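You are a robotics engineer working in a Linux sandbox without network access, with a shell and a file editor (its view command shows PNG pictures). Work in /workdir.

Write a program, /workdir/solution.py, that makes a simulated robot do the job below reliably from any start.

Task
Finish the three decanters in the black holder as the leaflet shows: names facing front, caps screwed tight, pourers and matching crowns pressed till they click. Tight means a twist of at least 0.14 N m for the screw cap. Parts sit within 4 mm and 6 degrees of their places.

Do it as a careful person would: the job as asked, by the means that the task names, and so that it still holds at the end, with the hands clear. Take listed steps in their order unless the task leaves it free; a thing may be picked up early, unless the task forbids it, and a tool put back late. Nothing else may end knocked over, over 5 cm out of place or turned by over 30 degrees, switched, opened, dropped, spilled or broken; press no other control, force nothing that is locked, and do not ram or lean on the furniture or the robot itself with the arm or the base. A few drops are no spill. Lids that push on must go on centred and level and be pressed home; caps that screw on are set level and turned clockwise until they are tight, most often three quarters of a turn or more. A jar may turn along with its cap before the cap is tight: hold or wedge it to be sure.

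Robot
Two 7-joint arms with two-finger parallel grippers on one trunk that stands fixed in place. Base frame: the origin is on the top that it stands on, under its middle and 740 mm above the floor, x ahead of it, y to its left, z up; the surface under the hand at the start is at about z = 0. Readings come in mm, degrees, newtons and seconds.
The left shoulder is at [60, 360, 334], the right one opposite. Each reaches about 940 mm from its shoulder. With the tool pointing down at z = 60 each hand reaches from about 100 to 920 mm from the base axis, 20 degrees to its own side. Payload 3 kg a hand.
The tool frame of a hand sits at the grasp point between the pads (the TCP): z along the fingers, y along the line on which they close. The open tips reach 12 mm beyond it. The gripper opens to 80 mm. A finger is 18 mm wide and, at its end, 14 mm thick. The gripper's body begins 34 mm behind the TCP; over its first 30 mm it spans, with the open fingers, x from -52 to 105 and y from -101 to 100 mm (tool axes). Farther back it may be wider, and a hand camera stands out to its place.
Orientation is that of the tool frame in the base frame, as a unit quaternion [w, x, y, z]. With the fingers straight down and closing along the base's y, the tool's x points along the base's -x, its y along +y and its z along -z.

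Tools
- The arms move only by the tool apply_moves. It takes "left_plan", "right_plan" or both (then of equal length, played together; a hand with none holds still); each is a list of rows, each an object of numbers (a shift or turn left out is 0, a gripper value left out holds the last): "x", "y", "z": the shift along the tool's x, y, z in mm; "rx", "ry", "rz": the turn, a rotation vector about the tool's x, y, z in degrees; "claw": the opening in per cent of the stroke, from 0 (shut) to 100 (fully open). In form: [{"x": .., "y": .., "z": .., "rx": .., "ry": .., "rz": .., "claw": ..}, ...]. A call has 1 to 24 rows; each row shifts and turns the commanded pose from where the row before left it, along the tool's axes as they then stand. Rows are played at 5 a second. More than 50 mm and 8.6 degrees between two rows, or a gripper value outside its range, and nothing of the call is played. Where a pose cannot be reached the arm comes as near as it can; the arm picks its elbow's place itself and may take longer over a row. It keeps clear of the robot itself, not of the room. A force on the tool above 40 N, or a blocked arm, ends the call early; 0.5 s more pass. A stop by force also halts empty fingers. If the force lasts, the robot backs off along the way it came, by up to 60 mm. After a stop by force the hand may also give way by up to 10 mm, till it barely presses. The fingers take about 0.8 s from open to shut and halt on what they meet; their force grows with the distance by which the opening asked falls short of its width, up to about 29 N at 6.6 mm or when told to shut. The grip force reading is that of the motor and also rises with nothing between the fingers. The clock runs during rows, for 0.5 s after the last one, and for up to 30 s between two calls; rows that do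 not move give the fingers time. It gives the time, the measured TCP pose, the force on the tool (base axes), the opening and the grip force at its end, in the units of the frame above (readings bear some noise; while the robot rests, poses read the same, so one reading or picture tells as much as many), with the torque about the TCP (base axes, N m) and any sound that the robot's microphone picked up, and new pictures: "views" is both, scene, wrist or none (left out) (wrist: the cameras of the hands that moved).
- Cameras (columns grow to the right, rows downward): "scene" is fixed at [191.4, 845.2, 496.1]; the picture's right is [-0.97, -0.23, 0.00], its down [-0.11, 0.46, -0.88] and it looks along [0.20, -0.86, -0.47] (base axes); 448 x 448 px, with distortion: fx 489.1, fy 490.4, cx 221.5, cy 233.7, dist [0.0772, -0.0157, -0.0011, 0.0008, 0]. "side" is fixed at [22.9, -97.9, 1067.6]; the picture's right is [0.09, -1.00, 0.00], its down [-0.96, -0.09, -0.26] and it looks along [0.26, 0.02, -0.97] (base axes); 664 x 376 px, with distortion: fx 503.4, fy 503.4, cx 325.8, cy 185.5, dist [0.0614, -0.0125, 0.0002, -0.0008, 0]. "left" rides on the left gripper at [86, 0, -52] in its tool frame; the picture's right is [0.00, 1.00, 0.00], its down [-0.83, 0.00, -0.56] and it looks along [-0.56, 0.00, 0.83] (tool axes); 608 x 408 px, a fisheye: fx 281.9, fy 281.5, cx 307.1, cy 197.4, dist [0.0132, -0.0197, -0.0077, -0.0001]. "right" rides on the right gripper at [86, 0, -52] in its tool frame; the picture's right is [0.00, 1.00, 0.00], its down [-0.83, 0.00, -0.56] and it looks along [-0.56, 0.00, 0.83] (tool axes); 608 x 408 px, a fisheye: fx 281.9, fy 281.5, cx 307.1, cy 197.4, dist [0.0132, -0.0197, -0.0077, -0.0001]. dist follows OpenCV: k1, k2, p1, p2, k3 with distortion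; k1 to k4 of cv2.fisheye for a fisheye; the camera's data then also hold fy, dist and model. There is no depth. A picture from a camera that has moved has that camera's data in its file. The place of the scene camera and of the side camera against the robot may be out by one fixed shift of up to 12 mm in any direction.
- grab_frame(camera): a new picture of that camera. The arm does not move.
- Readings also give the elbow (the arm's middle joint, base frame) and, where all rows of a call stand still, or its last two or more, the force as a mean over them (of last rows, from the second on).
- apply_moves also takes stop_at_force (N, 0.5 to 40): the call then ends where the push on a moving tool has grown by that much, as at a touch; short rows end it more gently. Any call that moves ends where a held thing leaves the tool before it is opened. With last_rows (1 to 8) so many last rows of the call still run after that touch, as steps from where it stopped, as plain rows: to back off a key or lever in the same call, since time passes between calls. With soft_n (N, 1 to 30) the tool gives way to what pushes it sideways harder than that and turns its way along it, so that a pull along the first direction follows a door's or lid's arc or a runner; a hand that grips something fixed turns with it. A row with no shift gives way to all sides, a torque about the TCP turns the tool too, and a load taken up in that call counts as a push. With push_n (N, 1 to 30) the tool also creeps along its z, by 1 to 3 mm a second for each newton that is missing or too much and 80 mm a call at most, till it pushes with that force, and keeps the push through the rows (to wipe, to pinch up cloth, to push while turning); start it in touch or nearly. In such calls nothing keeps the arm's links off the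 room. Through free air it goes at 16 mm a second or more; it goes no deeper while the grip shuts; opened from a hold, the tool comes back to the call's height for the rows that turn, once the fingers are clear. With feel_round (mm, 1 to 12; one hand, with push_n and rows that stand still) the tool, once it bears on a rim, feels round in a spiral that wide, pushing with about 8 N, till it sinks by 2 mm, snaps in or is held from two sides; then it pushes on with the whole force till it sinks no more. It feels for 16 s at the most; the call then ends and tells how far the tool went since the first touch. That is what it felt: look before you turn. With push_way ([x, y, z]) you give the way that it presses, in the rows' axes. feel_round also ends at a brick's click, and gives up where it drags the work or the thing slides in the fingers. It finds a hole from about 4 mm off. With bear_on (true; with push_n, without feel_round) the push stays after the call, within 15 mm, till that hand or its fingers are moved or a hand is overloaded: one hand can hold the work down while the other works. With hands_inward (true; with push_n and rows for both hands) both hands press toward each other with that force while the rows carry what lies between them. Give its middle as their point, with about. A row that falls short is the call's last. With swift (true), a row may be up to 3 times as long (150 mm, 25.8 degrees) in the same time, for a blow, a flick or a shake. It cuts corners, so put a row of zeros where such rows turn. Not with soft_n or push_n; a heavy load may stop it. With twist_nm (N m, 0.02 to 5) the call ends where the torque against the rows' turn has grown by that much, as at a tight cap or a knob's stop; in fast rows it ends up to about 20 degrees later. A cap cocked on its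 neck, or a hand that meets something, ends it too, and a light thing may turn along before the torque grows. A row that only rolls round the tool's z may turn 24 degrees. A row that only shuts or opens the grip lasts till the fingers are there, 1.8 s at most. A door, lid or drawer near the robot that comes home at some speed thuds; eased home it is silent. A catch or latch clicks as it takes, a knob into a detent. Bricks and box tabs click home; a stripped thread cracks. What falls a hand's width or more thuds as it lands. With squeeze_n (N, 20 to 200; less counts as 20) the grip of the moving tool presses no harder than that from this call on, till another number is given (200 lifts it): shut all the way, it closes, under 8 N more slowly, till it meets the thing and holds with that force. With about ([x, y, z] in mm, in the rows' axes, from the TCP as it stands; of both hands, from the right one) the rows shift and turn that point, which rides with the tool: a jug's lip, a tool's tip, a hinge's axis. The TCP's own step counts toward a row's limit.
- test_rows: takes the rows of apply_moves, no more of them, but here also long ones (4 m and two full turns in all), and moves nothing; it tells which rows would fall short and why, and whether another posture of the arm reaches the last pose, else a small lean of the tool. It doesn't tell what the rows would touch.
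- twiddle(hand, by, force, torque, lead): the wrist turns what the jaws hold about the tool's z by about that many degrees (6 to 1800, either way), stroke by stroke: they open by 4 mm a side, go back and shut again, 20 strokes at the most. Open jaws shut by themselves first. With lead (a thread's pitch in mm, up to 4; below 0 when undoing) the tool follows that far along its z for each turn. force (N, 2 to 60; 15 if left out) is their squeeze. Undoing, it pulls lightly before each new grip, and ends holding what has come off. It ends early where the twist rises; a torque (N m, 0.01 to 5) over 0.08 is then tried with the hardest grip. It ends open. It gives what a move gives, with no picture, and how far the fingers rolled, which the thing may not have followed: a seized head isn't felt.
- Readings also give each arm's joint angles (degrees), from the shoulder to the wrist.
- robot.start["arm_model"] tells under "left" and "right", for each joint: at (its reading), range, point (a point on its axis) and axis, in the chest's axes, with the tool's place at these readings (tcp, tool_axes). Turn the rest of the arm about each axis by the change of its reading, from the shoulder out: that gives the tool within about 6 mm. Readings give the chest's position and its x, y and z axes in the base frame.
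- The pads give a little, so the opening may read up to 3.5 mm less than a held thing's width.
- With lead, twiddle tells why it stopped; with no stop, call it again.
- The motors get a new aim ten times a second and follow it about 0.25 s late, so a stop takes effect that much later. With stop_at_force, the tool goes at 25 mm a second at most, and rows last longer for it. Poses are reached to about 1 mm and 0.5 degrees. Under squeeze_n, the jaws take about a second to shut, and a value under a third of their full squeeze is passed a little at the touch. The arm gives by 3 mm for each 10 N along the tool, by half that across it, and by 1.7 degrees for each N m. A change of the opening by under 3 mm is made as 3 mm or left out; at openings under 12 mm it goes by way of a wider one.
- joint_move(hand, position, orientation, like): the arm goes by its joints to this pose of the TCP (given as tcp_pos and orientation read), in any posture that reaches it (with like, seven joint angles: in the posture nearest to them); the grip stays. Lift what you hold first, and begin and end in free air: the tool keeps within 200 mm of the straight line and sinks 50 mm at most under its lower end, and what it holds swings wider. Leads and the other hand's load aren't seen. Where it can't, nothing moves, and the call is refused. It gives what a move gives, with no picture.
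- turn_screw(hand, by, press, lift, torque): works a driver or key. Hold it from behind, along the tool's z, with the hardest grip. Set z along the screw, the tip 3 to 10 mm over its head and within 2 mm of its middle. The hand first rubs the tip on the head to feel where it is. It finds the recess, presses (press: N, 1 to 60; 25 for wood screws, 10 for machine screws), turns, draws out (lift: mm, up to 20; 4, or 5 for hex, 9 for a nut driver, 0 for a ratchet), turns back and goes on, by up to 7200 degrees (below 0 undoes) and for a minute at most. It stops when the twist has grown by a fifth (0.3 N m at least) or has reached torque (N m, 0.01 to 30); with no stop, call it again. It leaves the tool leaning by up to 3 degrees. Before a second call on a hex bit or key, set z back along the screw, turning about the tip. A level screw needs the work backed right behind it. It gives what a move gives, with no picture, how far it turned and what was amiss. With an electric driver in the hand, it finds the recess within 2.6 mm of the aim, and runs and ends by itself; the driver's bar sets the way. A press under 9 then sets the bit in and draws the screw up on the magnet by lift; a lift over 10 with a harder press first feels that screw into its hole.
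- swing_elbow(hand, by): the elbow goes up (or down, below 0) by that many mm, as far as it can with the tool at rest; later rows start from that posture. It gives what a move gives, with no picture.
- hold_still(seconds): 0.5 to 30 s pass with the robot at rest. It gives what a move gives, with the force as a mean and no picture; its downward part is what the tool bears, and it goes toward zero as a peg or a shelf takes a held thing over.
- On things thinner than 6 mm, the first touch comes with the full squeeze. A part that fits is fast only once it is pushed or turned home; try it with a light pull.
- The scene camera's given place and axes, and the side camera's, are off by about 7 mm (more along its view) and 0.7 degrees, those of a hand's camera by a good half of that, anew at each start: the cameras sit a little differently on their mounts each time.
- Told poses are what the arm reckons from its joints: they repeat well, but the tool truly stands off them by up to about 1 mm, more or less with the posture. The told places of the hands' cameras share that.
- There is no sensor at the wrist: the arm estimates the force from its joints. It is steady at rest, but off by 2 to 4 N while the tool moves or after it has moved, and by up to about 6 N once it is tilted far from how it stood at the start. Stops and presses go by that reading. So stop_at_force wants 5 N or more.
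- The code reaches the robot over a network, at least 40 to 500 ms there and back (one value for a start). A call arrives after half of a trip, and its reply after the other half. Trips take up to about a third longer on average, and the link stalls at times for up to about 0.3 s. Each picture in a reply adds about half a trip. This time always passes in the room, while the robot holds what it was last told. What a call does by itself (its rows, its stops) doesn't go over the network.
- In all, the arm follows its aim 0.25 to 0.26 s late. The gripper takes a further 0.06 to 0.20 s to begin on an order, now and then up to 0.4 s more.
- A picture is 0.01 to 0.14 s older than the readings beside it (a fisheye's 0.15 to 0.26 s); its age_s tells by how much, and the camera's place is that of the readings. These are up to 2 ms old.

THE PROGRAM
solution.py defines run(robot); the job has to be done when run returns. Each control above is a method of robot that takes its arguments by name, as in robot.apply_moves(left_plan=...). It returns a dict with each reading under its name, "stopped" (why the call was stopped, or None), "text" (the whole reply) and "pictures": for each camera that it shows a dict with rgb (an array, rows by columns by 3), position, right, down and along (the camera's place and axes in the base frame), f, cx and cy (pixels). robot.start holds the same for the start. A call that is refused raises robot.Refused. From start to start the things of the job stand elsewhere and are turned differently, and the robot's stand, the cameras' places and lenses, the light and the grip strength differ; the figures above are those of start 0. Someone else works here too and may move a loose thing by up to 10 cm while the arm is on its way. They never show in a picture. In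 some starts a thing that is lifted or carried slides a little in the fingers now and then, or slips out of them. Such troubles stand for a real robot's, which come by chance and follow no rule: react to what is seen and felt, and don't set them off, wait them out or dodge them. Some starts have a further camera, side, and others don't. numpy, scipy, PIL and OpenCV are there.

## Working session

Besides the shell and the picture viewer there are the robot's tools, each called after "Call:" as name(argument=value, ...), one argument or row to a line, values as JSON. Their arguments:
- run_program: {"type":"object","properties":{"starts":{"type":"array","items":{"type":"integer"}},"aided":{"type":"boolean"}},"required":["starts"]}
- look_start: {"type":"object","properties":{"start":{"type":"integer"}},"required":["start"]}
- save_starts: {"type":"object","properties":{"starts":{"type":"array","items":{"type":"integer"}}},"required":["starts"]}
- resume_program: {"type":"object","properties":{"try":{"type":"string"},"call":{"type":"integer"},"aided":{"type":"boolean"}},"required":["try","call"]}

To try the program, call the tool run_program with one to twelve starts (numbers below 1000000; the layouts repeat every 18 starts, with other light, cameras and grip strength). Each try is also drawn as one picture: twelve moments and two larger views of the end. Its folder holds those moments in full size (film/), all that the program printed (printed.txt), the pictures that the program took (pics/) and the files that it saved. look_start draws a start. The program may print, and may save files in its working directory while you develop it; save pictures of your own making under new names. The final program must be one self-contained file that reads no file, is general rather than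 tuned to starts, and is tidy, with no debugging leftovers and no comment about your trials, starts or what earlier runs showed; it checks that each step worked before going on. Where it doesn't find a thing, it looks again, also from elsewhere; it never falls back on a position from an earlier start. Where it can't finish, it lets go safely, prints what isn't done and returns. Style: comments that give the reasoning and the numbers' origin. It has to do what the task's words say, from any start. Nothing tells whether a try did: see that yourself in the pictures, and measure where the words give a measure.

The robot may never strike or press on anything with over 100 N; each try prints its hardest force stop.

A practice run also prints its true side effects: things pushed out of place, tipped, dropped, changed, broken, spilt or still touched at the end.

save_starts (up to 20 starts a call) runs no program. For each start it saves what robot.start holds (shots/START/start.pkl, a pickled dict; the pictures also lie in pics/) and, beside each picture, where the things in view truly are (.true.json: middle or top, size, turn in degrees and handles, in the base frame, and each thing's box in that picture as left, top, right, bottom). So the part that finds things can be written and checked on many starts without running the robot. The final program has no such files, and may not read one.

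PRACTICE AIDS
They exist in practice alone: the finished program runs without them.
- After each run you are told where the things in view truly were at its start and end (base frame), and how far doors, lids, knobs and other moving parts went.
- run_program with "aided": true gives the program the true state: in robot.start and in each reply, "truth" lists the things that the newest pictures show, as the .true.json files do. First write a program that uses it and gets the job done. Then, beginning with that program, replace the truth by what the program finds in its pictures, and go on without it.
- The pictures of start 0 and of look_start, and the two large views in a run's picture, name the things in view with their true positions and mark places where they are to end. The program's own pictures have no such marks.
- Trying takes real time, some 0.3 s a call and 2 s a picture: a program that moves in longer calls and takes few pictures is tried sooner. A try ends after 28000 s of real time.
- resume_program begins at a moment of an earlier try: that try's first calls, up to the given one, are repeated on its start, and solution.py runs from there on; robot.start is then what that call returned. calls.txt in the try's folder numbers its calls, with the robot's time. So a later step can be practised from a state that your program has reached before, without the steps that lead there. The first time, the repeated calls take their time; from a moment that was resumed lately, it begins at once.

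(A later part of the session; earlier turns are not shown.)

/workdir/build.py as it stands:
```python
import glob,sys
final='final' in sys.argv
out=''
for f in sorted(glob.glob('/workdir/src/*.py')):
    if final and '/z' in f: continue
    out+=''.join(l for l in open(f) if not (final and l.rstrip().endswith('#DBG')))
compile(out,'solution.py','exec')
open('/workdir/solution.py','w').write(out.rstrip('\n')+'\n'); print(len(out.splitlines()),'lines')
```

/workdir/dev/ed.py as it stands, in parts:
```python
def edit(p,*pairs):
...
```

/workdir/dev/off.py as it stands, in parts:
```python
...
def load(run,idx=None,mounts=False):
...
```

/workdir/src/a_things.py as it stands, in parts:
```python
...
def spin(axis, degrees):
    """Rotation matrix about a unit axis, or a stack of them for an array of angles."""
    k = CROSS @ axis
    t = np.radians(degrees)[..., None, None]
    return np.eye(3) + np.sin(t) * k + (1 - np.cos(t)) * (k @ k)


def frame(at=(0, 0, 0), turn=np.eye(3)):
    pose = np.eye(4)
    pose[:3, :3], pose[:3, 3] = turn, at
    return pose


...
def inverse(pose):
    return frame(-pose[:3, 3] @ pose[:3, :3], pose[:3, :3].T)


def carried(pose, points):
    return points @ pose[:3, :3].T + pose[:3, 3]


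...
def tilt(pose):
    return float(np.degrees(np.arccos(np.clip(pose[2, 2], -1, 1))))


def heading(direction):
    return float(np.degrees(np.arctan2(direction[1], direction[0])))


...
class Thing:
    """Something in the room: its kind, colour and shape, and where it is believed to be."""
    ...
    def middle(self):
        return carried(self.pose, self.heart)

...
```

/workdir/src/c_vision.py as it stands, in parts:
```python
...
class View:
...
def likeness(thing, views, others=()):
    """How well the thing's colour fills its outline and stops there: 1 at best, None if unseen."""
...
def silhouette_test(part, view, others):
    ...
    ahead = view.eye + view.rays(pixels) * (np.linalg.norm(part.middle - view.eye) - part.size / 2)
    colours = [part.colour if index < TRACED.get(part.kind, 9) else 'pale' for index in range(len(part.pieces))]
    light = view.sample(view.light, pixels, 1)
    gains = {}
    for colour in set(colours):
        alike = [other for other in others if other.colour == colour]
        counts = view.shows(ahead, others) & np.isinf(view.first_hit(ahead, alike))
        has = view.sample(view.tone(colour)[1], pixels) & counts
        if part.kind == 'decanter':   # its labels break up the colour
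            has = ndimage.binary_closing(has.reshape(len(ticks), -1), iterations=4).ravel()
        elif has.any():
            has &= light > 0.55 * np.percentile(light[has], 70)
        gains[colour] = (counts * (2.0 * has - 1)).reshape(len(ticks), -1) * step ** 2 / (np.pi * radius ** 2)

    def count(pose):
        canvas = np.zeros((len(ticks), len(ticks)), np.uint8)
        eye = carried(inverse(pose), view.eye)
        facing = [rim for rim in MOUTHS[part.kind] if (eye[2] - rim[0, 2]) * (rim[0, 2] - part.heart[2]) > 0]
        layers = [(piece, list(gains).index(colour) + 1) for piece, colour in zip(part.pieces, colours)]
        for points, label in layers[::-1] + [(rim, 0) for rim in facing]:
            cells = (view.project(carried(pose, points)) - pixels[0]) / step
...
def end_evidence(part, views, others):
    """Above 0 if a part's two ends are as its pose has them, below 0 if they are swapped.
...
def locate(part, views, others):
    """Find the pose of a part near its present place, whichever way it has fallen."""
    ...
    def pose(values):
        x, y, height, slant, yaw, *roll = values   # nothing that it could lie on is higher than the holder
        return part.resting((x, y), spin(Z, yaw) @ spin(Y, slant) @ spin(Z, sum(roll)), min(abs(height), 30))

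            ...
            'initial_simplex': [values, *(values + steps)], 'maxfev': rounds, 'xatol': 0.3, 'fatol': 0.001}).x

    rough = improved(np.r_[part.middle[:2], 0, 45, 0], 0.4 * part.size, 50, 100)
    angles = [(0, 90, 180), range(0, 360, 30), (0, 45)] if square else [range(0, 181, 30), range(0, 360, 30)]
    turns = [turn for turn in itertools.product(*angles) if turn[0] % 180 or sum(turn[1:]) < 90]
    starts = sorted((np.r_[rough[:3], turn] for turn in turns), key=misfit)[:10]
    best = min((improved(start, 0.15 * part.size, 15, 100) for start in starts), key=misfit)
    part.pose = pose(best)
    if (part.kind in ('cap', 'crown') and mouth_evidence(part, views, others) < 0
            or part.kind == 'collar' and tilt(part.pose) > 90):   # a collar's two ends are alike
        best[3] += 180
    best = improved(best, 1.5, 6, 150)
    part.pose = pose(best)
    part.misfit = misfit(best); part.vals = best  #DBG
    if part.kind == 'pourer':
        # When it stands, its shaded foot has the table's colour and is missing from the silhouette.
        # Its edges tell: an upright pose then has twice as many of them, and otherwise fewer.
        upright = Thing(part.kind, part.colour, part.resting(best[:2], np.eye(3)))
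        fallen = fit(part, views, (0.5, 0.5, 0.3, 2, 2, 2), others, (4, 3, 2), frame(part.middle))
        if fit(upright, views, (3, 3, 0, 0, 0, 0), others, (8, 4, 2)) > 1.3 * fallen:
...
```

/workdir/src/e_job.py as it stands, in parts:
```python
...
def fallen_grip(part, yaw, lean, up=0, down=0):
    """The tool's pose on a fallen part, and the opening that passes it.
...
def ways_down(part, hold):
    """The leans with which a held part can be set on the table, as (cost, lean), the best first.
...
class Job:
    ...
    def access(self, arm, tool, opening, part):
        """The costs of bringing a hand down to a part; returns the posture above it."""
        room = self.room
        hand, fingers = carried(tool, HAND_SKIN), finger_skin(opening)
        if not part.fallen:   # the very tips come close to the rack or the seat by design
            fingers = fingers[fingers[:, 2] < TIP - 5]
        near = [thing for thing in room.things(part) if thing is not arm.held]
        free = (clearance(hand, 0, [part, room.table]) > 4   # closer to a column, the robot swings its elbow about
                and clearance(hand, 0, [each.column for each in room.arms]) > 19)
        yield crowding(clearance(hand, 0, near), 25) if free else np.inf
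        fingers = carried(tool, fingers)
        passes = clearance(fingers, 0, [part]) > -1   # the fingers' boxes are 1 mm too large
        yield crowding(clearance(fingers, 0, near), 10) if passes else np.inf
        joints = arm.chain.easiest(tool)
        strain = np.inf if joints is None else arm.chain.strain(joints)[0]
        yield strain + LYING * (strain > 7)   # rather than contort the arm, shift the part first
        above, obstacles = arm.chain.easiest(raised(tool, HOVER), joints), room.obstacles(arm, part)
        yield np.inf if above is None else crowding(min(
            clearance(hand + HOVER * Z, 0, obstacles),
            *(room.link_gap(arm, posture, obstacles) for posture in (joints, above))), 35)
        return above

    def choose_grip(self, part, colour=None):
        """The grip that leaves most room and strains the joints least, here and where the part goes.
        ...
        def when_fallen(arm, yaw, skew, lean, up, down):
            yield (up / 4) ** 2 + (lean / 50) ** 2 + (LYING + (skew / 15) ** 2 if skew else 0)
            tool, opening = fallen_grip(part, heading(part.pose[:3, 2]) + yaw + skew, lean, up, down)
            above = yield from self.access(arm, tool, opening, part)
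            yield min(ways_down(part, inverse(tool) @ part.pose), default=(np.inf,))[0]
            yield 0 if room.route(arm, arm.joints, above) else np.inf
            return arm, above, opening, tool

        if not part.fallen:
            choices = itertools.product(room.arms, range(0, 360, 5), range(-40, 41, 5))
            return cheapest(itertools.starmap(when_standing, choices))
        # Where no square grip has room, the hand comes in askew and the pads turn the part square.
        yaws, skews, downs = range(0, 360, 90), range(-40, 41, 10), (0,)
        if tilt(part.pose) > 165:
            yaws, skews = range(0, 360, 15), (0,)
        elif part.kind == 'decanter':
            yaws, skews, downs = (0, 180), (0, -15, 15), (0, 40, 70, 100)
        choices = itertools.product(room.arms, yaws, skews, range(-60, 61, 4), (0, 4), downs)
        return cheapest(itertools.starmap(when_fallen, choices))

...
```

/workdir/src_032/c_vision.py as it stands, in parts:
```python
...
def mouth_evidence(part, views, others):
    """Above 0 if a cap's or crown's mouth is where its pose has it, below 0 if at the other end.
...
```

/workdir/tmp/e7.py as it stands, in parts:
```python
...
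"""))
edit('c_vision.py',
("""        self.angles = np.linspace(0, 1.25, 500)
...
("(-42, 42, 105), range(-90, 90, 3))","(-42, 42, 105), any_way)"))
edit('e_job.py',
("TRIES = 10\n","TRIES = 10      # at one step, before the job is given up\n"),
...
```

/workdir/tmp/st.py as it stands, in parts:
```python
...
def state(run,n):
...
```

```bash
cd /workdir && python3 - <<'E'
import sys; sys.path.insert(0,'dev'); from ed import edit
edit('c_vision.py',('''    if (part.kind in ('cap', 'crown') and mouth_evidence(part, views, others) < 0
            or part.kind == 'collar' and tilt(part.pose) > 90):   # a collar's two ends are alike
        best[3] += 180
''','''    swapped = part.pose @ frame(part.length * Z, spin(Y, 180))
    lowest = carried(swapped, part.corners)[:, 2].min()   # a standing decanter's neck would be 26 under the table
    if (part.kind in ('decanter', 'cap', 'crown') and lowest > -13 and end_evidence(part, views, others) < 0
            or part.kind == 'collar' and tilt(part.pose) > 90):   # a collar's two ends are alike
        best = np.r_[carried(swapped, part.heart)[:2], max(lowest, 0), best[3] + 180, best[4], -best[5:]]
'''))
edit('e_job.py',
('''            tool, opening = fallen_grip(part, heading(part.pose[:3, 2]) + yaw + skew, lean, up, down)
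''','''            tool, opening = fallen_grip(part, heading(part.pose[:3, 0 if on_head else 2]) + yaw + skew, lean, up, down)
'''),
('''        if tilt(part.pose) > 165:
            yaws, skews = range(0, 360, 15), (0,)
        elif part.kind == 'decanter':
            yaws, skews, downs = (0, 180), (0, -15, 15), (0, 40, 70, 100)
''','''        if part.kind == 'decanter':
            skews, downs = (0, -15, 15), (0, 40, 70, 100)
        elif on_head:
            yaws, skews = range(0, 360, 15), (0,)
'''),
('''        room = self.room

        @lru_cache(maxsize=None)
        def seating''','''        room, on_head = self.room, tilt(part.pose) > 165

        @lru_cache(maxsize=None)
        def seating'''))
E
cat > tmp/end3.py <<'E'
exec(open('tmp/st.py').read())
for idx,at in (([27,28,29,30],(224,184)),([32,33,34,35],(336,420)),([44,45,46,47],(341,412)),([56,57,58,59],(341,412))):
    arms,V=load('034_start76',idx,True); p=Thing('decanter','red',frame((*at,0)))
    others=[Thing(k,cc,q) for k,cc,q in V[0].d['things'] if not (k=='decanter' and cc=='red')]
    locate(p,V,others); print(p.middle.round(1),round(tilt(p.pose)),round(heading(p.pose[:3,2])),p.vals.round(1),likeness(p,V,others))
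    J,R=state('034_start76',idx[0]); R.loose=[t for t in R.loose if not (t.kind=='decanter' and t.colour=='red')]+[p]
    t=time.time(); g=J.choose_grip(p)
    if g:
        arm,above,op,tool=g; print('   ',arm.side,above.round(),round(heading(-tool[:3,0])),round(np.degrees(np.arcsin(-tool[2,0]))),op,(inverse(p.pose)@tool)[:3,3].round(),ways_down(p,inverse(tool)@p.pose)[:1],round(time.time()-t))
    else: print('   none')
E
python3 tmp/end3.py
```

```text
[196.7 189.3  36.3] 111 168 [ 1.967e+02  1.893e+02 -1.000e-01  2.494e+02 -1.190e+01 -9.030e+01] 0.8812933055363457
    right [ 78.  22.  -6. 124.  -3.  34. -93.] 168 -4 80 [-0.  4. 21.] [(20.10105167434519, 15)] 5
[340.1 412.   68.1] 180 -142 [340.1 412.    0.  180.2  38.3   4.7] 0.8747002457348849
    left [ -19.   -3.    1.  147.   11.   79. -171.] -146 44 80 [-3. -0. 19.] [(20.78285874845449, -42)] 8
[340.  412.2  68. ] 180 -116 [340.  412.2  -0.  180.1  64.  -60.4] 0.8991712337742979
    left [ -20.   -3.    2.  147.   11.   79. -170.] -146 44 80 [ 0. -3. 19.] [(20.77989941535552, -42)] 7
[340.  411.6  68.1] 180 -122 [340.  411.6  -0.  180.3  57.9 -66.2] 0.9041361095476352
    left [ -21.   -3.    3.  147.   11.   79. -171.] -146 44 80 [ 0. -3. 19.] [(20.785278372616858, -42)] 6
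```

```bash
cd /workdir && rm src/zz_test.py && python3 build.py && rm -rf src_034 && cp -r src src_034 && df -h /workdir | tail -1 && du -sh runs
```

```text
1791 lines
/dev/vda        252G   11G   71G  13% /
9.1G	runs
```

Call:
run_program(
  starts=[76,86,87,88,89,90,91,92],
  aided=true,
)

```text
start 76: the program ran to its end; ended at 918 s after 492 calls; force stops 0; side effects: none; picture: runs/035_start76/film.png
truly, at the start (base frame, mm): red decanter middle [476.0, 349.0, 68.0], turned -70.0 degrees; neck collar middle [496.0, 271.0, 6.0], turned -127.0 degrees; blue decanter middle [385.0, 235.0, 68.0], turned 3.0 degrees; neck collar middle [452.0, 179.0, 6.0], turned -171.0 degrees; green decanter middle [312.0, 347.0, 68.0], turned -39.0 degrees; neck collar middle [379.0, 69.0, 6.0], turned -177.0 degrees; pourer middle [245.0, -215.0, 15.0], turned -90.0 degrees; screw cap middle [337.0, -167.0, 18.0], turned -97.0 degrees; red crown middle [442.0, -261.0, 24.0], turned -85.0 degrees; pourer middle [245.0, -270.0, 15.0], turned -90.0 degrees; screw cap middle [376.0, -292.0, 18.0], turned -95.0 degrees; blue crown middle [444.0, -354.0, 24.0], turned -79.0 degrees; pourer middle [245.0, -325.0, 15.0], turned -90.0 degrees; screw cap middle [367.0, -373.0, 18.0], turned -96.0 degrees; green crown middle [475.0, -149.0, 24.0], turned 168.0 degrees; decanter leaflet middle [620.0, 8.0, 133.0], turned -89.0 degrees
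truly, at the end (base frame, mm): red decanter middle [295.0, 170.0, 76.0], turned 90.0 degrees; neck collar middle [295.0, -49.0, 120.0], turned -154.0 degrees; blue decanter middle [295.0, 60.0, 76.0], turned 89.0 degrees; neck collar middle [296.0, 60.0, 120.0], turned -20.0 degrees; green decanter middle [295.0, -50.0, 76.0], turned 91.0 degrees; neck collar middle [295.0, 170.0, 120.0], turned 123.0 degrees; pourer middle [295.0, -50.0, 145.0], turned 63.0 degrees; screw cap middle [295.0, -50.0, 145.0], turned 25.0 degrees; red crown middle [295.0, 170.0, 150.0], turned 4.0 degrees; pourer middle [295.0, 60.0, 145.0], turned -150.0 degrees; screw cap middle [295.0, 60.0, 145.0], turned -6.0 degrees; blue crown middle [295.0, 60.0, 150.0], turned 41.0 degrees; pourer middle [295.0, 170.0, 145.0], turned -149.0 degrees; screw cap middle [295.0, 170.0, 145.0], turned 60.0 degrees; green crown middle [295.0, -50.0, 150.0], turned 48.0 degrees
done

start 86: the program ran to its end; ended at 1128 s after 573 calls; force stops 0; side effects: none; picture: runs/035_start86/film.png
truly, at the start (base frame, mm): red decanter middle [363.0, 442.0, 68.0], turned 168.0 degrees; neck collar middle [342.0, 339.0, 6.0], turned -47.0 degrees; blue decanter middle [138.0, 196.0, 68.0], turned 1.0 degrees; neck collar middle [533.0, -187.0, 6.0], turned 109.0 degrees; green decanter middle [412.0, 251.0, 68.0], turned -96.0 degrees; neck collar middle [403.0, 147.0, 6.0], turned 59.0 degrees; pourer middle [245.0, -215.0, 15.0], turned -90.0 degrees; screw cap middle [325.0, -199.0, 18.0], turned -95.0 degrees; red crown middle [420.0, -255.0, 24.0], turned -90.0 degrees; pourer middle [245.0, -270.0, 15.0], turned -90.0 degrees; screw cap middle [334.0, -259.0, 18.0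], turned 144.0 degrees; blue crown middle [448.0, -371.0, 24.0], turned -76.0 degrees; pourer middle [245.0, -325.0, 15.0], turned -90.0 degrees; screw cap middle [342.0, -346.0, 18.0], turned -35.0 degrees; green crown middle [410.0, -186.0, 24.0], turned -108.0 degrees; decanter leaflet middle [598.0, 120.0, 133.0], turned -97.0 degrees
truly, at the end (base frame, mm): red decanter middle [295.0, 170.0, 76.0], turned -89.0 degrees; neck collar middle [295.0, 61.0, 120.0], turned -49.0 degrees; blue decanter middle [295.0, 60.0, 76.0], turned -88.0 degrees; neck collar middle [295.0, -50.0, 120.0], turned -39.0 degrees; green decanter middle [295.0, -50.0, 76.0], turned -88.0 degrees; neck collar middle [295.0, 170.0, 120.0], turned 1.0 degrees; pourer middle [295.0, -50.0, 145.0], turned 32.0 degrees; screw cap middle [295.0, -50.0, 145.0], turned 177.0 degrees; red crown middle [295.0, 170.0, 150.0], turned 1.0 degrees; pourer middle [295.0, 60.0, 145.0], turned 152.0 degrees; screw cap middle [295.0, 60.0, 145.0], turned 176.0 degrees; blue crown middle [295.0, 60.0, 150.0], turned 44.0 degrees; pourer middle [295.0, 170.0, 145.0], turned -148.0 degrees; screw cap middle [295.0, 170.0, 145.0], turned -154.0 degrees; green crown middle [295.0, -50.0, 150.0], turned 13.0 degrees
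the hand does not get down to the collar
done

start 87: the program ran to its end; ended at 1117 s after 599 calls; force stops 0; side effects: none; picture: runs/035_start87/film.png
truly, at the start (base frame, mm): red decanter middle [437.0, 379.0, 68.0], turned -60.0 degrees; neck collar middle [430.0, 117.0, 6.0], turned -57.0 degrees; blue decanter middle [214.0, 361.0, 68.0], turned 16.0 degrees; neck collar middle [167.0, -99.0, 6.0], turned 66.0 degrees; green decanter middle [306.0, 358.0, 68.0], turned -14.0 degrees; neck collar middle [455.0, -1.0, 6.0], turned 40.0 degrees; pourer middle [245.0, -215.0, 15.0], turned -90.0 degrees; screw cap middle [373.0, -173.0, 18.0], turned 104.0 degrees; red crown middle [498.0, -270.0, 24.0], turned -54.0 degrees; pourer middle [245.0, -270.0, 15.0], turned -90.0 degrees; screw cap middle [340.0, -261.0, 18.0], turned -83.0 degrees; blue crown middle [398.0, -319.0, 24.0], turned 76.0 degrees; pourer middle [245.0, -325.0, 15.0], turned -90.0 degrees; screw cap middle [318.0, -350.0, 18.0], turned -106.0 degrees; green crown middle [472.0, -104.0, 24.0], turned -156.0 degrees; decanter leaflet middle [623.0, 51.0, 133.0], turned -89.0 degrees
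truly, at the end (base frame, mm): red decanter middle [295.0, 170.0, 76.0], turned 92.0 degrees; neck collar middle [295.0, -49.0, 120.0], turned 32.0 degrees; blue decanter middle [295.0, 60.0, 76.0], turned 91.0 degrees; neck collar middle [295.0, 170.0, 120.0], turned 69.0 degrees; green decanter middle [295.0, -50.0, 76.0], turned 89.0 degrees; neck collar middle [295.0, 60.0, 120.0], turned -169.0 degrees; pourer middle [295.0, -50.0, 145.0], turned -151.0 degrees; screw cap middle [295.0, -50.0, 145.0], turned 14.0 degrees; red crown middle [295.0, 170.0, 150.0], turned 126.0 degrees; pourer middle [295.0, 60.0, 145.0], turned -149.0 degrees; screw cap middle [295.0, 60.0, 145.0], turned 69.0 degrees; blue crown middle [295.0, 60.0, 150.0], turned 166.0 degrees; pourer middle [295.0, 170.0, 145.0], turned -148.0 degrees; screw cap middle [295.0, 170.0, 145.0], turned 44.0 degrees; green crown middle [295.0, -50.0, 150.0], turned 84.0 degrees
the blue crown has slipped out of the fingers
done

start 88: the program ran to its end; ended at 1190 s after 535 calls; force stops 0; side effects: none; picture: runs/035_start88/film.png
truly, at the start (base frame, mm): red decanter middle [371.0, 308.0, 68.0], turned -60.0 degrees; neck collar middle [525.0, 312.0, 6.0], turned 90.0 degrees; blue decanter middle [140.0, 209.0, 68.0], turned -12.0 degrees; neck collar middle [172.0, 116.0, 6.0], turned 147.0 degrees; green decanter middle [431.0, 145.0, 68.0], turned -92.0 degrees; neck collar middle [402.0, -69.0, 6.0], turned 44.0 degrees; pourer middle [245.0, -315.0, 15.0], turned -90.0 degrees; screw cap middle [375.0, -211.0, 18.0], turned -95.0 degrees; red crown middle [505.0, -292.0, 24.0], turned 151.0 degrees; pourer middle [245.0, -370.0, 15.0], turned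 -90.0 degrees; screw cap middle [333.0, -381.0, 18.0], turned -96.0 degrees; blue crown middle [486.0, -401.0, 24.0], turned -103.0 degrees; pourer middle [245.0, -425.0, 15.0], turned -90.0 degrees; screw cap middle [400.0, -450.0, 18.0], turned -83.0 degrees; green crown middle [395.0, -328.0, 24.0], turned -74.0 degrees; decanter leaflet middle [600.0, 10.0, 133.0], turned -86.0 degrees
truly, at the end (base frame, mm): red decanter middle [295.0, 70.0, 76.0], turned -88.0 degrees; neck collar middle [296.0, -151.0, 120.0], turned 61.0 degrees; blue decanter middle [295.0, -40.0, 76.0], turned 92.0 degrees; neck collar middle [295.0, -40.0, 120.0], turned -125.0 degrees; green decanter middle [295.0, -150.0, 76.0], turned -90.0 degrees; neck collar middle [295.0, 70.0, 120.0], turned -13.0 degrees; pourer middle [295.0, -150.0, 145.0], turned -30.0 degrees; screw cap middle [295.0, -150.0, 145.0], turned 25.0 degrees; red crown middle [295.0, 70.0, 150.0], turned -119.0 degrees; pourer middle [295.0, -40.0, 145.0], turned 116.0 degrees; screw cap middle [295.0, -40.0, 145.0], turned -94.0 degrees; blue crown middle [295.0, -40.0, 150.0], turned -43.0 degrees; pourer middle [295.0, 70.0, 145.0], turned 126.0 degrees; screw cap middle [295.0, 70.0, 145.0], turned 37.0 degrees; green crown middle [295.0, -150.0, 150.0], turned 46.0 degrees
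the blue decanter has slipped out of the fingers
done

start 89: the program ran to its end; ended at 926 s after 495 calls; force stops 0; side effects: none; picture: runs/035_start89/film.png
truly, at the start (base frame, mm): red decanter middle [488.0, 428.0, 68.0], turned -104.0 degrees; neck collar middle [191.0, 220.0, 6.0], turned 150.0 degrees; blue decanter middle [284.0, 341.0, 68.0], turned 139.0 degrees; neck collar middle [201.0, 138.0, 6.0], turned -37.0 degrees; green decanter middle [401.0, 314.0, 68.0], turned 93.0 degrees; neck collar middle [404.0, 174.0, 6.0], turned -58.0 degrees; pourer middle [245.0, -215.0, 15.0], turned -90.0 degrees; screw cap middle [318.0, -168.0, 18.0], turned -94.0 degrees; red crown middle [488.0, -230.0, 24.0], turned 175.0 degrees; pourer middle [245.0, -270.0, 15.0], turned -90.0 degrees; screw cap middle [400.0, -316.0, 18.0], turned 119.0 degrees; blue crown middle [538.0, -322.0, 24.0], turned -85.0 degrees; pourer middle [245.0, -325.0, 15.0], turned -90.0 degrees; screw cap middle [315.0, -366.0, 18.0], turned -57.0 degrees; green crown middle [411.0, -213.0, 24.0], turned -85.0 degrees; decanter leaflet middle [610.0, 91.0, 133.0], turned -86.0 degrees
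truly, at the end (base frame, mm): red decanter middle [295.0, 170.0, 76.0], turned -89.0 degrees; neck collar middle [295.0, -48.0, 120.0], turned -88.0 degrees; blue decanter middle [295.0, 59.0, 76.0], turned -90.0 degrees; neck collar middle [296.0, 169.0, 120.0], turned 84.0 degrees; green decanter middle [295.0, -50.0, 76.0], turned -89.0 degrees; neck collar middle [295.0, 59.0, 120.0], turned -149.0 degrees; pourer middle [295.0, -50.0, 145.0], turned 62.0 degrees; screw cap middle [295.0, -50.0, 145.0], turned 58.0 degrees; red crown middle [295.0, 170.0, 150.0], turned -125.0 degrees; pourer middle [295.0, 59.0, 145.0], turned -150.0 degrees; screw cap middle [295.0, 59.0, 145.0], turned -31.0 degrees; blue crown middle [295.0, 59.0, 150.0], turned -55.0 degrees; pourer middle [295.0, 170.0, 145.0], turned -180.0 degrees; screw cap middle [295.0, 170.0, 145.0], turned 123.0 degrees; green crown middle [295.0, -50.0, 150.0], turned 155.0 degrees
done

start 90: the program ran to its end; ended at 1027 s after 549 calls; force stops 0; side effects: none; picture: runs/035_start90/film.png
truly, at the start (base frame, mm): red decanter middle [372.0, 328.0, 68.0], turned -131.0 degrees; neck collar middle [374.0, 415.0, 6.0], turned 127.0 degrees; blue decanter middle [176.0, 243.0, 68.0], turned -12.0 degrees; neck collar middle [391.0, 21.0, 6.0], turned 74.0 degrees; green decanter middle [405.0, 116.0, 68.0], turned -102.0 degrees; neck collar middle [360.0, -102.0, 6.0], turned -38.0 degrees; pourer middle [245.0, -315.0, 15.0], turned -90.0 degrees; screw cap middle [369.0, -262.0, 18.0], turned -91.0 degrees; red crown middle [522.0, -319.0, 24.0], turned 18.0 degrees; pourer middle [245.0, -370.0, 15.0], turned -90.0 degrees; screw cap middle [353.0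, -362.0, 18.0], turned -117.0 degrees; blue crown middle [430.0, -475.0, 24.0], turned -102.0 degrees; pourer middle [245.0, -425.0, 15.0], turned -90.0 degrees; screw cap middle [364.0, -455.0, 18.0], turned 25.0 degrees; green crown middle [470.0, -256.0, 24.0], turned -91.0 degrees; decanter leaflet middle [550.0, 49.0, 133.0], turned -89.0 degrees
truly, at the end (base frame, mm): red decanter middle [295.0, 70.0, 76.0], turned 91.0 degrees; neck collar middle [296.0, -150.0, 120.0], turned 9.0 degrees; blue decanter middle [295.0, -40.0, 76.0], turned 91.0 degrees; neck collar middle [295.0, -40.0, 120.0], turned -45.0 degrees; green decanter middle [295.0, -150.0, 76.0], turned -89.0 degrees; neck collar middle [295.0, 70.0, 120.0], turned 85.0 degrees; pourer middle [295.0, -150.0, 145.0], turned -178.0 degrees; screw cap middle [295.0, -150.0, 145.0], turned 1.0 degrees; red crown middle [295.0, 70.0, 150.0], turned 107.0 degrees; pourer middle [295.0, -40.0, 145.0], turned 151.0 degrees; screw cap middle [295.0, -40.0, 145.0], turned 35.0 degrees; blue crown middle [295.0, -40.0, 150.0], turned 18.0 degrees; pourer middle [295.0, 70.0, 145.0], turned 123.0 degrees; screw cap middle [295.0, 70.0, 145.0], turned 147.0 degrees; green crown middle [295.0, -150.0, 150.0], turned -121.0 degrees
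done

start 91: the program ran to its end; ended at 945 s after 502 calls; force stops 0; side effects: none; picture: runs/035_start91/film.png
truly, at the start (base frame, mm): red decanter middle [314.0, 480.0, 68.0], turned -46.0 degrees; neck collar middle [368.0, 153.0, 6.0], turned -86.0 degrees; blue decanter middle [215.0, 341.0, 68.0], turned -175.0 degrees; neck collar middle [429.0, 35.0, 6.0], turned -141.0 degrees; green decanter middle [378.0, 324.0, 68.0], turned -103.0 degrees; neck collar middle [444.0, -46.0, 6.0], turned 48.0 degrees; pourer middle [245.0, -215.0, 15.0], turned -90.0 degrees; screw cap middle [321.0, -206.0, 18.0], turned 23.0 degrees; red crown middle [415.0, -243.0, 24.0], turned -78.0 degrees; pourer middle [245.0, -270.0, 15.0], turned -90.0 degrees; screw cap middle [321.0, -280.0, 18.0], turned -68.0 degrees; blue crown middle [451.0, -349.0, 24.0], turned -93.0 degrees; pourer middle [245.0, -325.0, 15.0], turned -90.0 degrees; screw cap middle [332.0, -407.0, 18.0], turned -116.0 degrees; green crown middle [410.0, -156.0, 24.0], turned -105.0 degrees; decanter leaflet middle [610.0, 46.0, 133.0], turned -88.0 degrees
truly, at the end (base frame, mm): red decanter middle [295.0, 170.0, 76.0], turned 90.0 degrees; neck collar middle [296.0, -49.0, 120.0], turned -119.0 degrees; blue decanter middle [295.0, 60.0, 76.0], turned -88.0 degrees; neck collar middle [295.0, 60.0, 120.0], turned -169.0 degrees; green decanter middle [295.0, -50.0, 76.0], turned 91.0 degrees; neck collar middle [295.0, 171.0, 120.0], turned 138.0 degrees; pourer middle [295.0, -50.0, 145.0], turned 61.0 degrees; screw cap middle [295.0, -50.0, 145.0], turned -126.0 degrees; red crown middle [295.0, 170.0, 150.0], turned 12.0 degrees; pourer middle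 [295.0, 60.0, 145.0], turned 151.0 degrees; screw cap middle [295.0, 60.0, 145.0], turned -66.0 degrees; blue crown middle [295.0, 60.0, 150.0], turned 26.0 degrees; pourer middle [295.0, 170.0, 145.0], turned -149.0 degrees; screw cap middle [295.0, 170.0, 145.0], turned 35.0 degrees; green crown middle [295.0, -50.0, 150.0], turned 15.0 degrees
done

start 92: the program ran to its end; ended at 958 s after 509 calls; force stops 0; side effects: none; picture: runs/035_start92/film.png
truly, at the start (base frame, mm): red decanter middle [308.0, 299.0, 68.0], turned -79.0 degrees; neck collar middle [468.0, 2.0, 6.0], turned -93.0 degrees; blue decanter middle [226.0, 191.0, 68.0], turned -46.0 degrees; neck collar middle [388.0, -38.0, 6.0], turned 61.0 degrees; green decanter middle [451.0, 232.0, 68.0], turned -112.0 degrees; neck collar middle [394.0, 135.0, 6.0], turned 27.0 degrees; pourer middle [245.0, -315.0, 15.0], turned -90.0 degrees; screw cap middle [344.0, -297.0, 18.0], turned -75.0 degrees; red crown middle [403.0, -344.0, 24.0], turned -96.0 degrees; pourer middle [245.0, -370.0, 15.0], turned -90.0 degrees; screw cap middle [408.0, -241.0, 18.0], turned -90.0 degrees; blue crown middle [486.0, -385.0, 24.0], turned -132.0 degrees; pourer middle [245.0, -425.0, 15.0], turned -90.0 degrees; screw cap middle [383.0, -425.0, 18.0], turned -130.0 degrees; green crown middle [474.0, -195.0, 24.0], turned -68.0 degrees; decanter leaflet middle [617.0, -75.0, 133.0], turned -90.0 degrees
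truly, at the end (base frame, mm): red decanter middle [295.0, 70.0, 76.0], turned -89.0 degrees; neck collar middle [295.0, -41.0, 120.0], turned 179.0 degrees; blue decanter middle [295.0, -40.0, 76.0], turned -89.0 degrees; neck collar middle [294.0, 69.0, 120.0], turned 3.0 degrees; green decanter middle [295.0, -150.0, 76.0], turned 92.0 degrees; neck collar middle [295.0, -150.0, 120.0], turned 124.0 degrees; pourer middle [295.0, -150.0, 145.0], turned -57.0 degrees; screw cap middle [295.0, -40.0, 145.0], turned 16.0 degrees; red crown middle [295.0, 70.0, 150.0], turned 53.0 degrees; pourer middle [295.0, -40.0, 145.0], turned 100.0 degrees; screw cap middle [295.0, -150.0, 145.0], turned -88.0 degrees; blue crown middle [295.0, -40.0, 150.0], turned -42.0 degrees; pourer middle [295.0, 70.0, 145.0], turned 123.0 degrees; screw cap middle [295.0, 70.0, 145.0], turned 22.0 degrees; green crown middle [295.0, -150.0, 150.0], turned 172.0 degrees
done
```

```bash
cd /workdir; ls; wc -l src/*; tail -n 80 runs/035_start86/log.txt | cut -c1-220
```

```text
build.py
dev
pics
runs
shots
solution.py
src
src_017
src_019
src_025
src_028
src_031
src_032
src_034
start0
tmp
  229 src/a_things.py
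  260 src/b_arm.py
  420 src/c_vision.py
  323 src/d_room.py
  518 src/e_job.py
   41 src/z_debug.py
 1791 total
   . #506 1015 l apply 1x{}  at [294.7, -49.7, 160.4] j [53, 4, 7, 143, -1, 33, -54] F [0.5, 0.0, -0.1] T [-0.14, 0.01, -0.11] w 41.0  
   . #507 1016 l apply 1x{claw:75.0}  at [294.6, -49.7, 160.3] j [53, 4, 7, 143, -1, 33, -54] F [0.6, 1.2, 0.2] T [-0.03, 0.02, -0.09] w 60.2  
   . #508 1018 l apply 4x{x:0.2,y:0.1,z:-18.7,ry:-0.1}  at [294.7, -48.5, 234.6] j [52, -5, 8, 140, 1, 44, -55] F [0.7, -0.1, -1.4] T [0.12, 0.15, -0.13] w 60.2  
   . view 74 real 1463 s
mounted green crown like 0.9444444444444445 | at [294.8, -50.2, 149.5] true [295.0, -50.0, 150.0] yaw 13.0 tilt 0
   cheapest 0.75
pick blue crown right yaw -5 lean -10 tilt 0 opening 60 | at [448.0, -370.2, 23.5] true [448.0, -371.0, 24.0] yaw -76.0 tilt 0
   . #511 1026 l joint   at [499.7, 102.7, 516.4] j [26, -21, 4, 120, 1, 61, -28] F [1.9, -0.4, -0.6] T [-0.02, 0.16, -0.21] w 60.2  
   . #512 1028 l joint   at [440.5, 358.9, 783.1] j [0, -37, 0, 100, 0, 77, 0] F [0.2, -0.4, -0.5] T [-0.17, -0.02, -0.22] w 60.2  
   . #513 1030 r joint   at [581.3, -367.0, 431.6] j [0, -16, 0, 126, 1, 55, 1] F [0.4, 0.5, 0.8] T [0.05, 0.16, 0.08] w 62.1  
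   . #514 1031 r joint   at [447.7, -370.5, 100.3] j [-1, 5, -1, 152, 1, 33, 2] F [0.9, 1.9, 1.0] T [-0.16, 0.05, 0.17] w 62.1  
   . #515 1033 r apply 1x{claw:75.0}  at [448.0, -370.4, 100.5] j [-1, 5, -1, 152, 1, 33, 2] F [0.8, 2.0, 1.0] T [-0.17, 0.04, 0.17] w 58.9  
   . view 75 real 1483 s
refit by [-1.  -0.5  0. ] like 0.8978494623655914 | at [447.0, -370.7, 23.5] true [448.0, -371.0, 24.0] yaw -76.0 tilt 0
   . #518 1037 r apply 2x{x:-2.6,y:-0.3,z:17.3} {'stop_at_force': 9} at [447.4, -371.0, 65.4] j [-1, 12, -1, 151, 2, 27, 2] F [-0.5, 1.6, 0.6] T [-0.18, 0.09, 0.13] w 58.9  
   . #519 1038 r apply 1x{x:-2.7,y:0.2,z:17.8} {'stop_at_force': 9} at [446.9, -370.9, 47.5] j [-1, 15, 0, 151, 2, 24, 2] F [0.4, 1.4, 1.3] T [-0.17, 0.15, 0.09] w 58.9  
   . #520 1039 r apply 1x{x:-2.1,y:0.1,z:11.9} {'stop_at_force': 9} at [446.7, -370.6, 35.2] j [-1, 17, 0, 150, 2, 22, 2] F [0.3, 2.0, 0.9] T [-0.14, 0.24, 0.14] w 58.9  
came down: off [-0.28  0.12 -0.18]
   . #521 1041 r apply 1x{claw:0.0}  at [446.7, -370.6, 35.2] j [-1, 17, 0, 150, 2, 22, 2] F [0.3, 2.2, 1.3] T [-0.16, 0.23, 0.14] w 41.0  
   . #522 1042 r apply 3x{x:1.3,z:-7.2}  at [446.2, -370.9, 57.2] j [-1, 13, -1, 151, 2, 26, 2] F [0.7, 1.2, 0.8] T [-0.13, 0.13, 0.02] w 41.0  
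   . #523 1043 r apply 1x{x:4.3,z:-24.6}  at [446.6, -370.3, 81.7] j [-1, 8, -1, 152, 1, 30, 2] F [1.0, 0.5, 0.1] T [-0.07, 0.12, 0.11] w 41.0  
   . #524 1046 r joint   at [447.8, -141.7, 160.5] j [27, 4, 1, 141, 4, 45, 16] F [0.4, 0.8, 0.7] T [-0.01, 0.11, 0.01] w 41.0  
   . #525 1048 r joint   at [296.0, 61.2, 257.3] j [42, -2, 17, 130, 7, 59, 30] F [0.5, 0.8, 0.4] T [0.1, 0.19, -0.06] w 41.0  {'LIKE': [60.0, -1.0, -1.0, 130.0, 6.0, 59.0, 30.0]}
   . #526 1049 r joint   at [295.3, 61.2, 222.1] j [42, 2, 18, 132, 6, 54, 30] F [0.6, 1.3, 1.4] T [0.09, 0.02, -0.05] w 41.0  {'LIKE': [58.0, 2.0, 1.0, 132.0, 7.0, 54.0, 30.0]}
   . view 76 real 1506 s
   . #529 1053 r joint   at [296.6, 61.4, 222.3] j [42, 1, 21, 134, -11, 52, -45] F [0.2, 1.0, -0.2] T [0.07, 0.13, 0.04] w 41.0  {'LIKE': [69.0, 1.0, -6.0, 134.0, -10.0, 52.0, -46.0]}
   . view 77 real 1514 s
   tight 89/93 [ 0.1 -0.5  0.2]
hold n 134 change [ 0.1 -0.5  0.2] [-0. -0. -0.] like 0.943877551020408 | at [297.0, 61.9, 210.7] true [296.0, 62.0, 211.0] yaw 43.0 tilt 0
seat moved [-0.38 -1.4 ] | at [295.7, 59.8, 76.0] yaw 0.9 true [295.0, 60.0, 76.0] yaw -88.0 tilt 0
   . #532 1058 r apply 1x{x:-0.3,y:1.4,z:12.3} {'stop_at_force': 9} at [295.9, 59.0, 209.9] j [42, 2, 21, 135, -11, 50, -45] F [0.0, 0.5, 0.6] T [0.02, 0.11, 0.01] w 41.0  
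   . #533 1058 r apply 1x{x:-0.6,y:0.4,z:4.8} {'stop_at_force': 9} at [295.0, 58.3, 205.0] j [42, 2, 21, 135, -11, 49, -44] F [-0.1, 0.6, 0.8] T [0.12, 0.22, -0.04] w 41.0  
   . #534 1060 r apply 1x{x:-0.7,y:-0.5,z:3.9} {'stop_at_force': 9} at [296.2, 58.6, 201.1] j [42, 3, 21, 135, -12, 49, -44] F [0.7, 0.7, 0.7] T [-0.01, 0.21, -0.05] w 41.0  
came down: off [ 0.53 -0.01  0.07]
   . #535 1061 r apply 6x{x:-0.2,z:1.3} {'stop_at_force': 6} at [295.8, 58.5, 193.1] j [42, 4, 21, 136, -12, 48, -44] F [0.1, 0.1, 1.1] T [0.12, 0.12, 0.08] w 41.0  
   . #536 1064 r apply 9x{x:-0.7,z:3.8} {'stop_at_force': 6} at [295.6, 58.8, 162.4] j [42, 8, 20, 136, -15, 44, -41] F [0.1, 0.8, 1.9] T [0.05, 0.07, 0.07] w 41.0 stopped in row 9 (right hand): the force on the tool cha
touched at 127.4 rest 127 shift 0.0,0.0,0 off [0.2 0. ] heard  | at [295.9, 59.4, 150.9] true [295.0, 60.0, 151.0] yaw 44.0 tilt 0
   . #537 1066 r apply 6x{x:-0.3,z:1.7} {'stop_at_force': 22} at [295.6, 58.9, 161.6] j [42, 8, 21, 136, -15, 44, -41] F [-0.4, 0.3, 1.9] T [-0.06, 0.22, 0.06] w 41.0 stopped in row 6 (right hand): the force on the tool 
   . #538 1067 r apply 1x{}  at [295.7, 58.3, 161.5] j [42, 8, 21, 136, -15, 43, -41] F [-0.9, 1.7, 0.9] T [0.13, 0.27, 0.05] w 41.0  
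   . #539 1068 r apply 1x{claw:75.0}  at [295.6, 58.4, 161.4] j [42, 8, 21, 136, -15, 43, -41] F [0.4, 0.8, 0.9] T [0.05, 0.16, 0.05] w 60.2  
   . #540 1070 r apply 4x{x:3.3,y:0.1,z:-18.4}  at [295.6, 57.9, 236.3] j [41, -1, 22, 134, -9, 53, -47] F [1.2, 1.0, 1.3] T [0.02, 0.2, -0.06] w 60.2  
   . view 78 real 1540 s
mounted blue crown like 0.9583333333333335 | at [295.7, 59.8, 149.5] true [295.0, 60.0, 150.0] yaw 44.0 tilt 0
   cheapest 0.69
pick red crown right yaw 15 lean -10 tilt 0 opening 60 | at [420.0, -255.1, 23.5] true [420.0, -255.0, 24.0] yaw -90.0 tilt 0
   . #543 1082 r joint   at [295.7, 57.0, 270.7] j [41, -4, 22, 132, -7, 58, -49] F [0.9, 0.4, 1.1] T [0.07, 0.24, -0.04] w 60.2  {'LIKE': [45.0, -4.0, 18.0, 132.0, -7.0, 59.0, -48.0]}
   . #544 1084 r joint   at [419.6, -255.0, 100.0] j [17, 4, -1, 154, 1, 32, 1] F [0.4, 0.4, 1.1] T [0.1, 0.14, 0.05] w 60.2  
   . #545 1085 r apply 1x{claw:75.0}  at [419.5, -254.9, 99.9] j [17, 4, -1, 154, 0, 32, 1] F [0.5, 0.4, 1.1] T [0.05, 0.07, 0.06] w 60.2  
   . view 79 real 1565 s
refit by [-1.1 -0.3  0. ] like 0.9462365591397849 | at [418.9, -255.3, 23.5] true [420.0, -255.0, 24.0] yaw -90.0 tilt 0
   . #548 1089 r apply 2x{x:-2.5,z:17.3} {'stop_at_force': 9} at [419.1, -255.2, 65.5] j [17, 10, 0, 154, 1, 26, 1] F [0.7, 0.7, 0.9] T [0.04, 0.11, 0.0] w 60.2  
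   . #549 1090 r apply 1x{x:-2.9,y:-0.1,z:17.9} {'stop_at_force': 9} at [418.3, -255.6, 46.9] j [17, 14, 0, 153, 1, 23, 1] F [0.2, 1.0, 0.3] T [-0.06, 0.07, 0.16] w 60.2  
   . #550 1092 r apply 1x{x:-2.5,y:0.1,z:11.4} {'stop_at_force': 9} at [419.1, -255.1, 34.8] j [17, 16, 0, 153, 1, 21, 1] F [1.1, 1.0, 1.9] T [-0.01, 0.16, 0.2] w 60.2  
came down: off [ 0.17  0.23 -0.58]
   . #551 1093 r apply 1x{claw:0.0}  at [419.1, -255.1, 34.9] j [17, 16, 0, 153, 1, 21, 1] F [1.0, 1.0, 1.8] T [0.0, 0.15, 0.2] w 40.6  
   . #552 1095 r apply 3x{x:1.3,z:-7.2}  at [419.1, -255.1, 57.2] j [17, 12, 0, 153, 1, 25, 1] F [-0.3, 1.6, 0.7] T [-0.04, 0.05, -0.03] w 40.6  
   . #553 1096 r apply 1x{x:4.3,z:-24.6}  at [418.6, -255.0, 82.8] j [17, 7, 0, 154, 0, 29, 1] F [1.1, 0.9, 0.9] T [0.03, 0.04, 0.14] w 40.6  
   . #554 1099 r joint   at [296.6, 170.6, 256.6] j [58, 14, 6, 111, 7, 62, 46] F [0.7, 0.7, 1.0] T [0.06, 0.07, 0.09] w 40.6  
   . #555 1101 r joint   at [296.3, 171.7, 222.3] j [58, 16, 6, 113, 7, 57, 45] F [0.6, 1.0, 0.4] T [-0.01, 0.12, 0.15] w 40.6  
   . view 80 real 1586 s
   . #558 1105 r joint   at [295.7, 171.0, 221.9] j [69, 17, -2, 111, -6, 60, -33] F [0.2, 0.0, 0.3] T [0.06, 0.1, 0.08] w 40.6  
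   . view 81 real 1594 s
   tight 91/93 [ 0.3 -0.3  0.2]
hold n 136 change [ 0.3 -0.3  0.2] [-0. -0. -0.] like 0.9484536082474226 | at [295.8, 171.1, 210.5] true [296.0, 172.0, 210.0] yaw 0.0 tilt 0
seat moved [-1.47 -0.91] | at [294.4, 170.3, 76.0] yaw 2.6 true [295.0, 170.0, 76.0] yaw -89.0 tilt 0
   . #561 1109 r apply 1x{x:-0.7,y:1.9,z:12.2} {'stop_at_force': 9} at [294.5, 169.2, 210.1] j [69, 18, -2, 112, -7, 58, -33] F [0.9, 0.2, 0.9] T [0.12, 0.22, 0.04] w 40.6  
   . #562 1110 r apply 1x{x:-1.4,z:5.2} {'stop_at_force': 9} at [294.0, 170.4, 204.9] j [69, 18, -1, 112, -7, 58, -33] F [0.8, 0.6, 1.8] T [0.16, 0.17, 0.18] w 40.6  
   . #563 1111 r apply 1x{x:-0.1,y:-0.1,z:4.1} {'stop_at_force': 9} at [294.5, 169.6, 200.8] j [69, 18, -1, 113, -7, 57, -33] F [1.2, 1.1, 1.5] T [0.0, 0.23, 0.22] w 40.6  
came down: off [ 0.11 -0.05  0.05]
   . #564 1113 r apply 6x{x:-0.2,z:1.2} {'stop_at_force': 6} at [294.3, 169.4, 193.3] j [69, 19, -1, 113, -7, 56, -33] F [1.5, 0.8, 1.2] T [0.03, 0.28, 0.06] w 40.6  
   . #565 1116 r apply 9x{x:-0.7,z:3.8} {'stop_at_force': 6} at [294.9, 169.8, 162.7] j [68, 22, -1, 114, -7, 53, -32] F [0.7, -0.1, 2.0] T [0.15, 0.13, 0.05] w 40.6 stopped in row 9 (right hand): the force on the tool c
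touched at 128.0 rest 127 shift 0.0,0.0,0 off [-0.  -0.6] heard  | at [295.1, 169.9, 151.4] true [295.0, 171.0, 151.0] yaw 0.0 tilt 0
   . #566 1118 r apply 6x{x:-0.3,z:1.7} {'stop_at_force': 22} at [295.0, 171.0, 161.4] j [68, 22, -1, 114, -7, 53, -32] F [0.2, -5.2, 20.6] T [-0.08, 0.24, 0.01] w 40.6  {'heard': 'snap'}
   . #567 1119 r apply 1x{x:0.5,y:-0.4,z:-9.4,rx:0.1,ry:-0.1,rz:-0.3}  at [294.9, 171.0, 161.5] j [68, 22, -1, 114, -7, 52, -32] F [0.9, -0.2, 2.1] T [0.21, 0.14, 0.04] w 40.6  
   . #568 1120 r apply 1x{claw:75.0}  at [295.0, 170.9, 161.4] j [68, 22, -1, 114, -7, 52, -33] F [0.9, 0.8, 1.6] T [0.11, 0.18, 0.09] w 59.5  
   . #569 1121 r apply 4x{x:3.3,z:-18.5,rz:-0.1}  at [295.0, 169.8, 236.6] j [68, 15, 0, 111, -7, 61, -34] F [0.5, 0.2, -0.1] T [0.11, 0.06, 0.02] w 59.5  
   . view 82 real 1620 s
mounted red crown like 0.9754098360655739 | at [294.4, 170.3, 149.5] true [295.0, 170.0, 150.0] yaw 1.0 tilt 0
   . #572 1126 r joint   at [524.6, -59.3, 535.5] j [36, -11, -2, 106, -4, 69, -16] F [0.6, 0.5, 0.7] T [0.01, 0.19, 0.07] w 59.5  
   . #573 1128 r joint   at [440.7, -359.4, 783.5] j [0, -37, 0, 100, 0, 77, 0] F [0.0, -1.2, 0.7] T [0.37, 0.19, 0.03] w 59.5  
```

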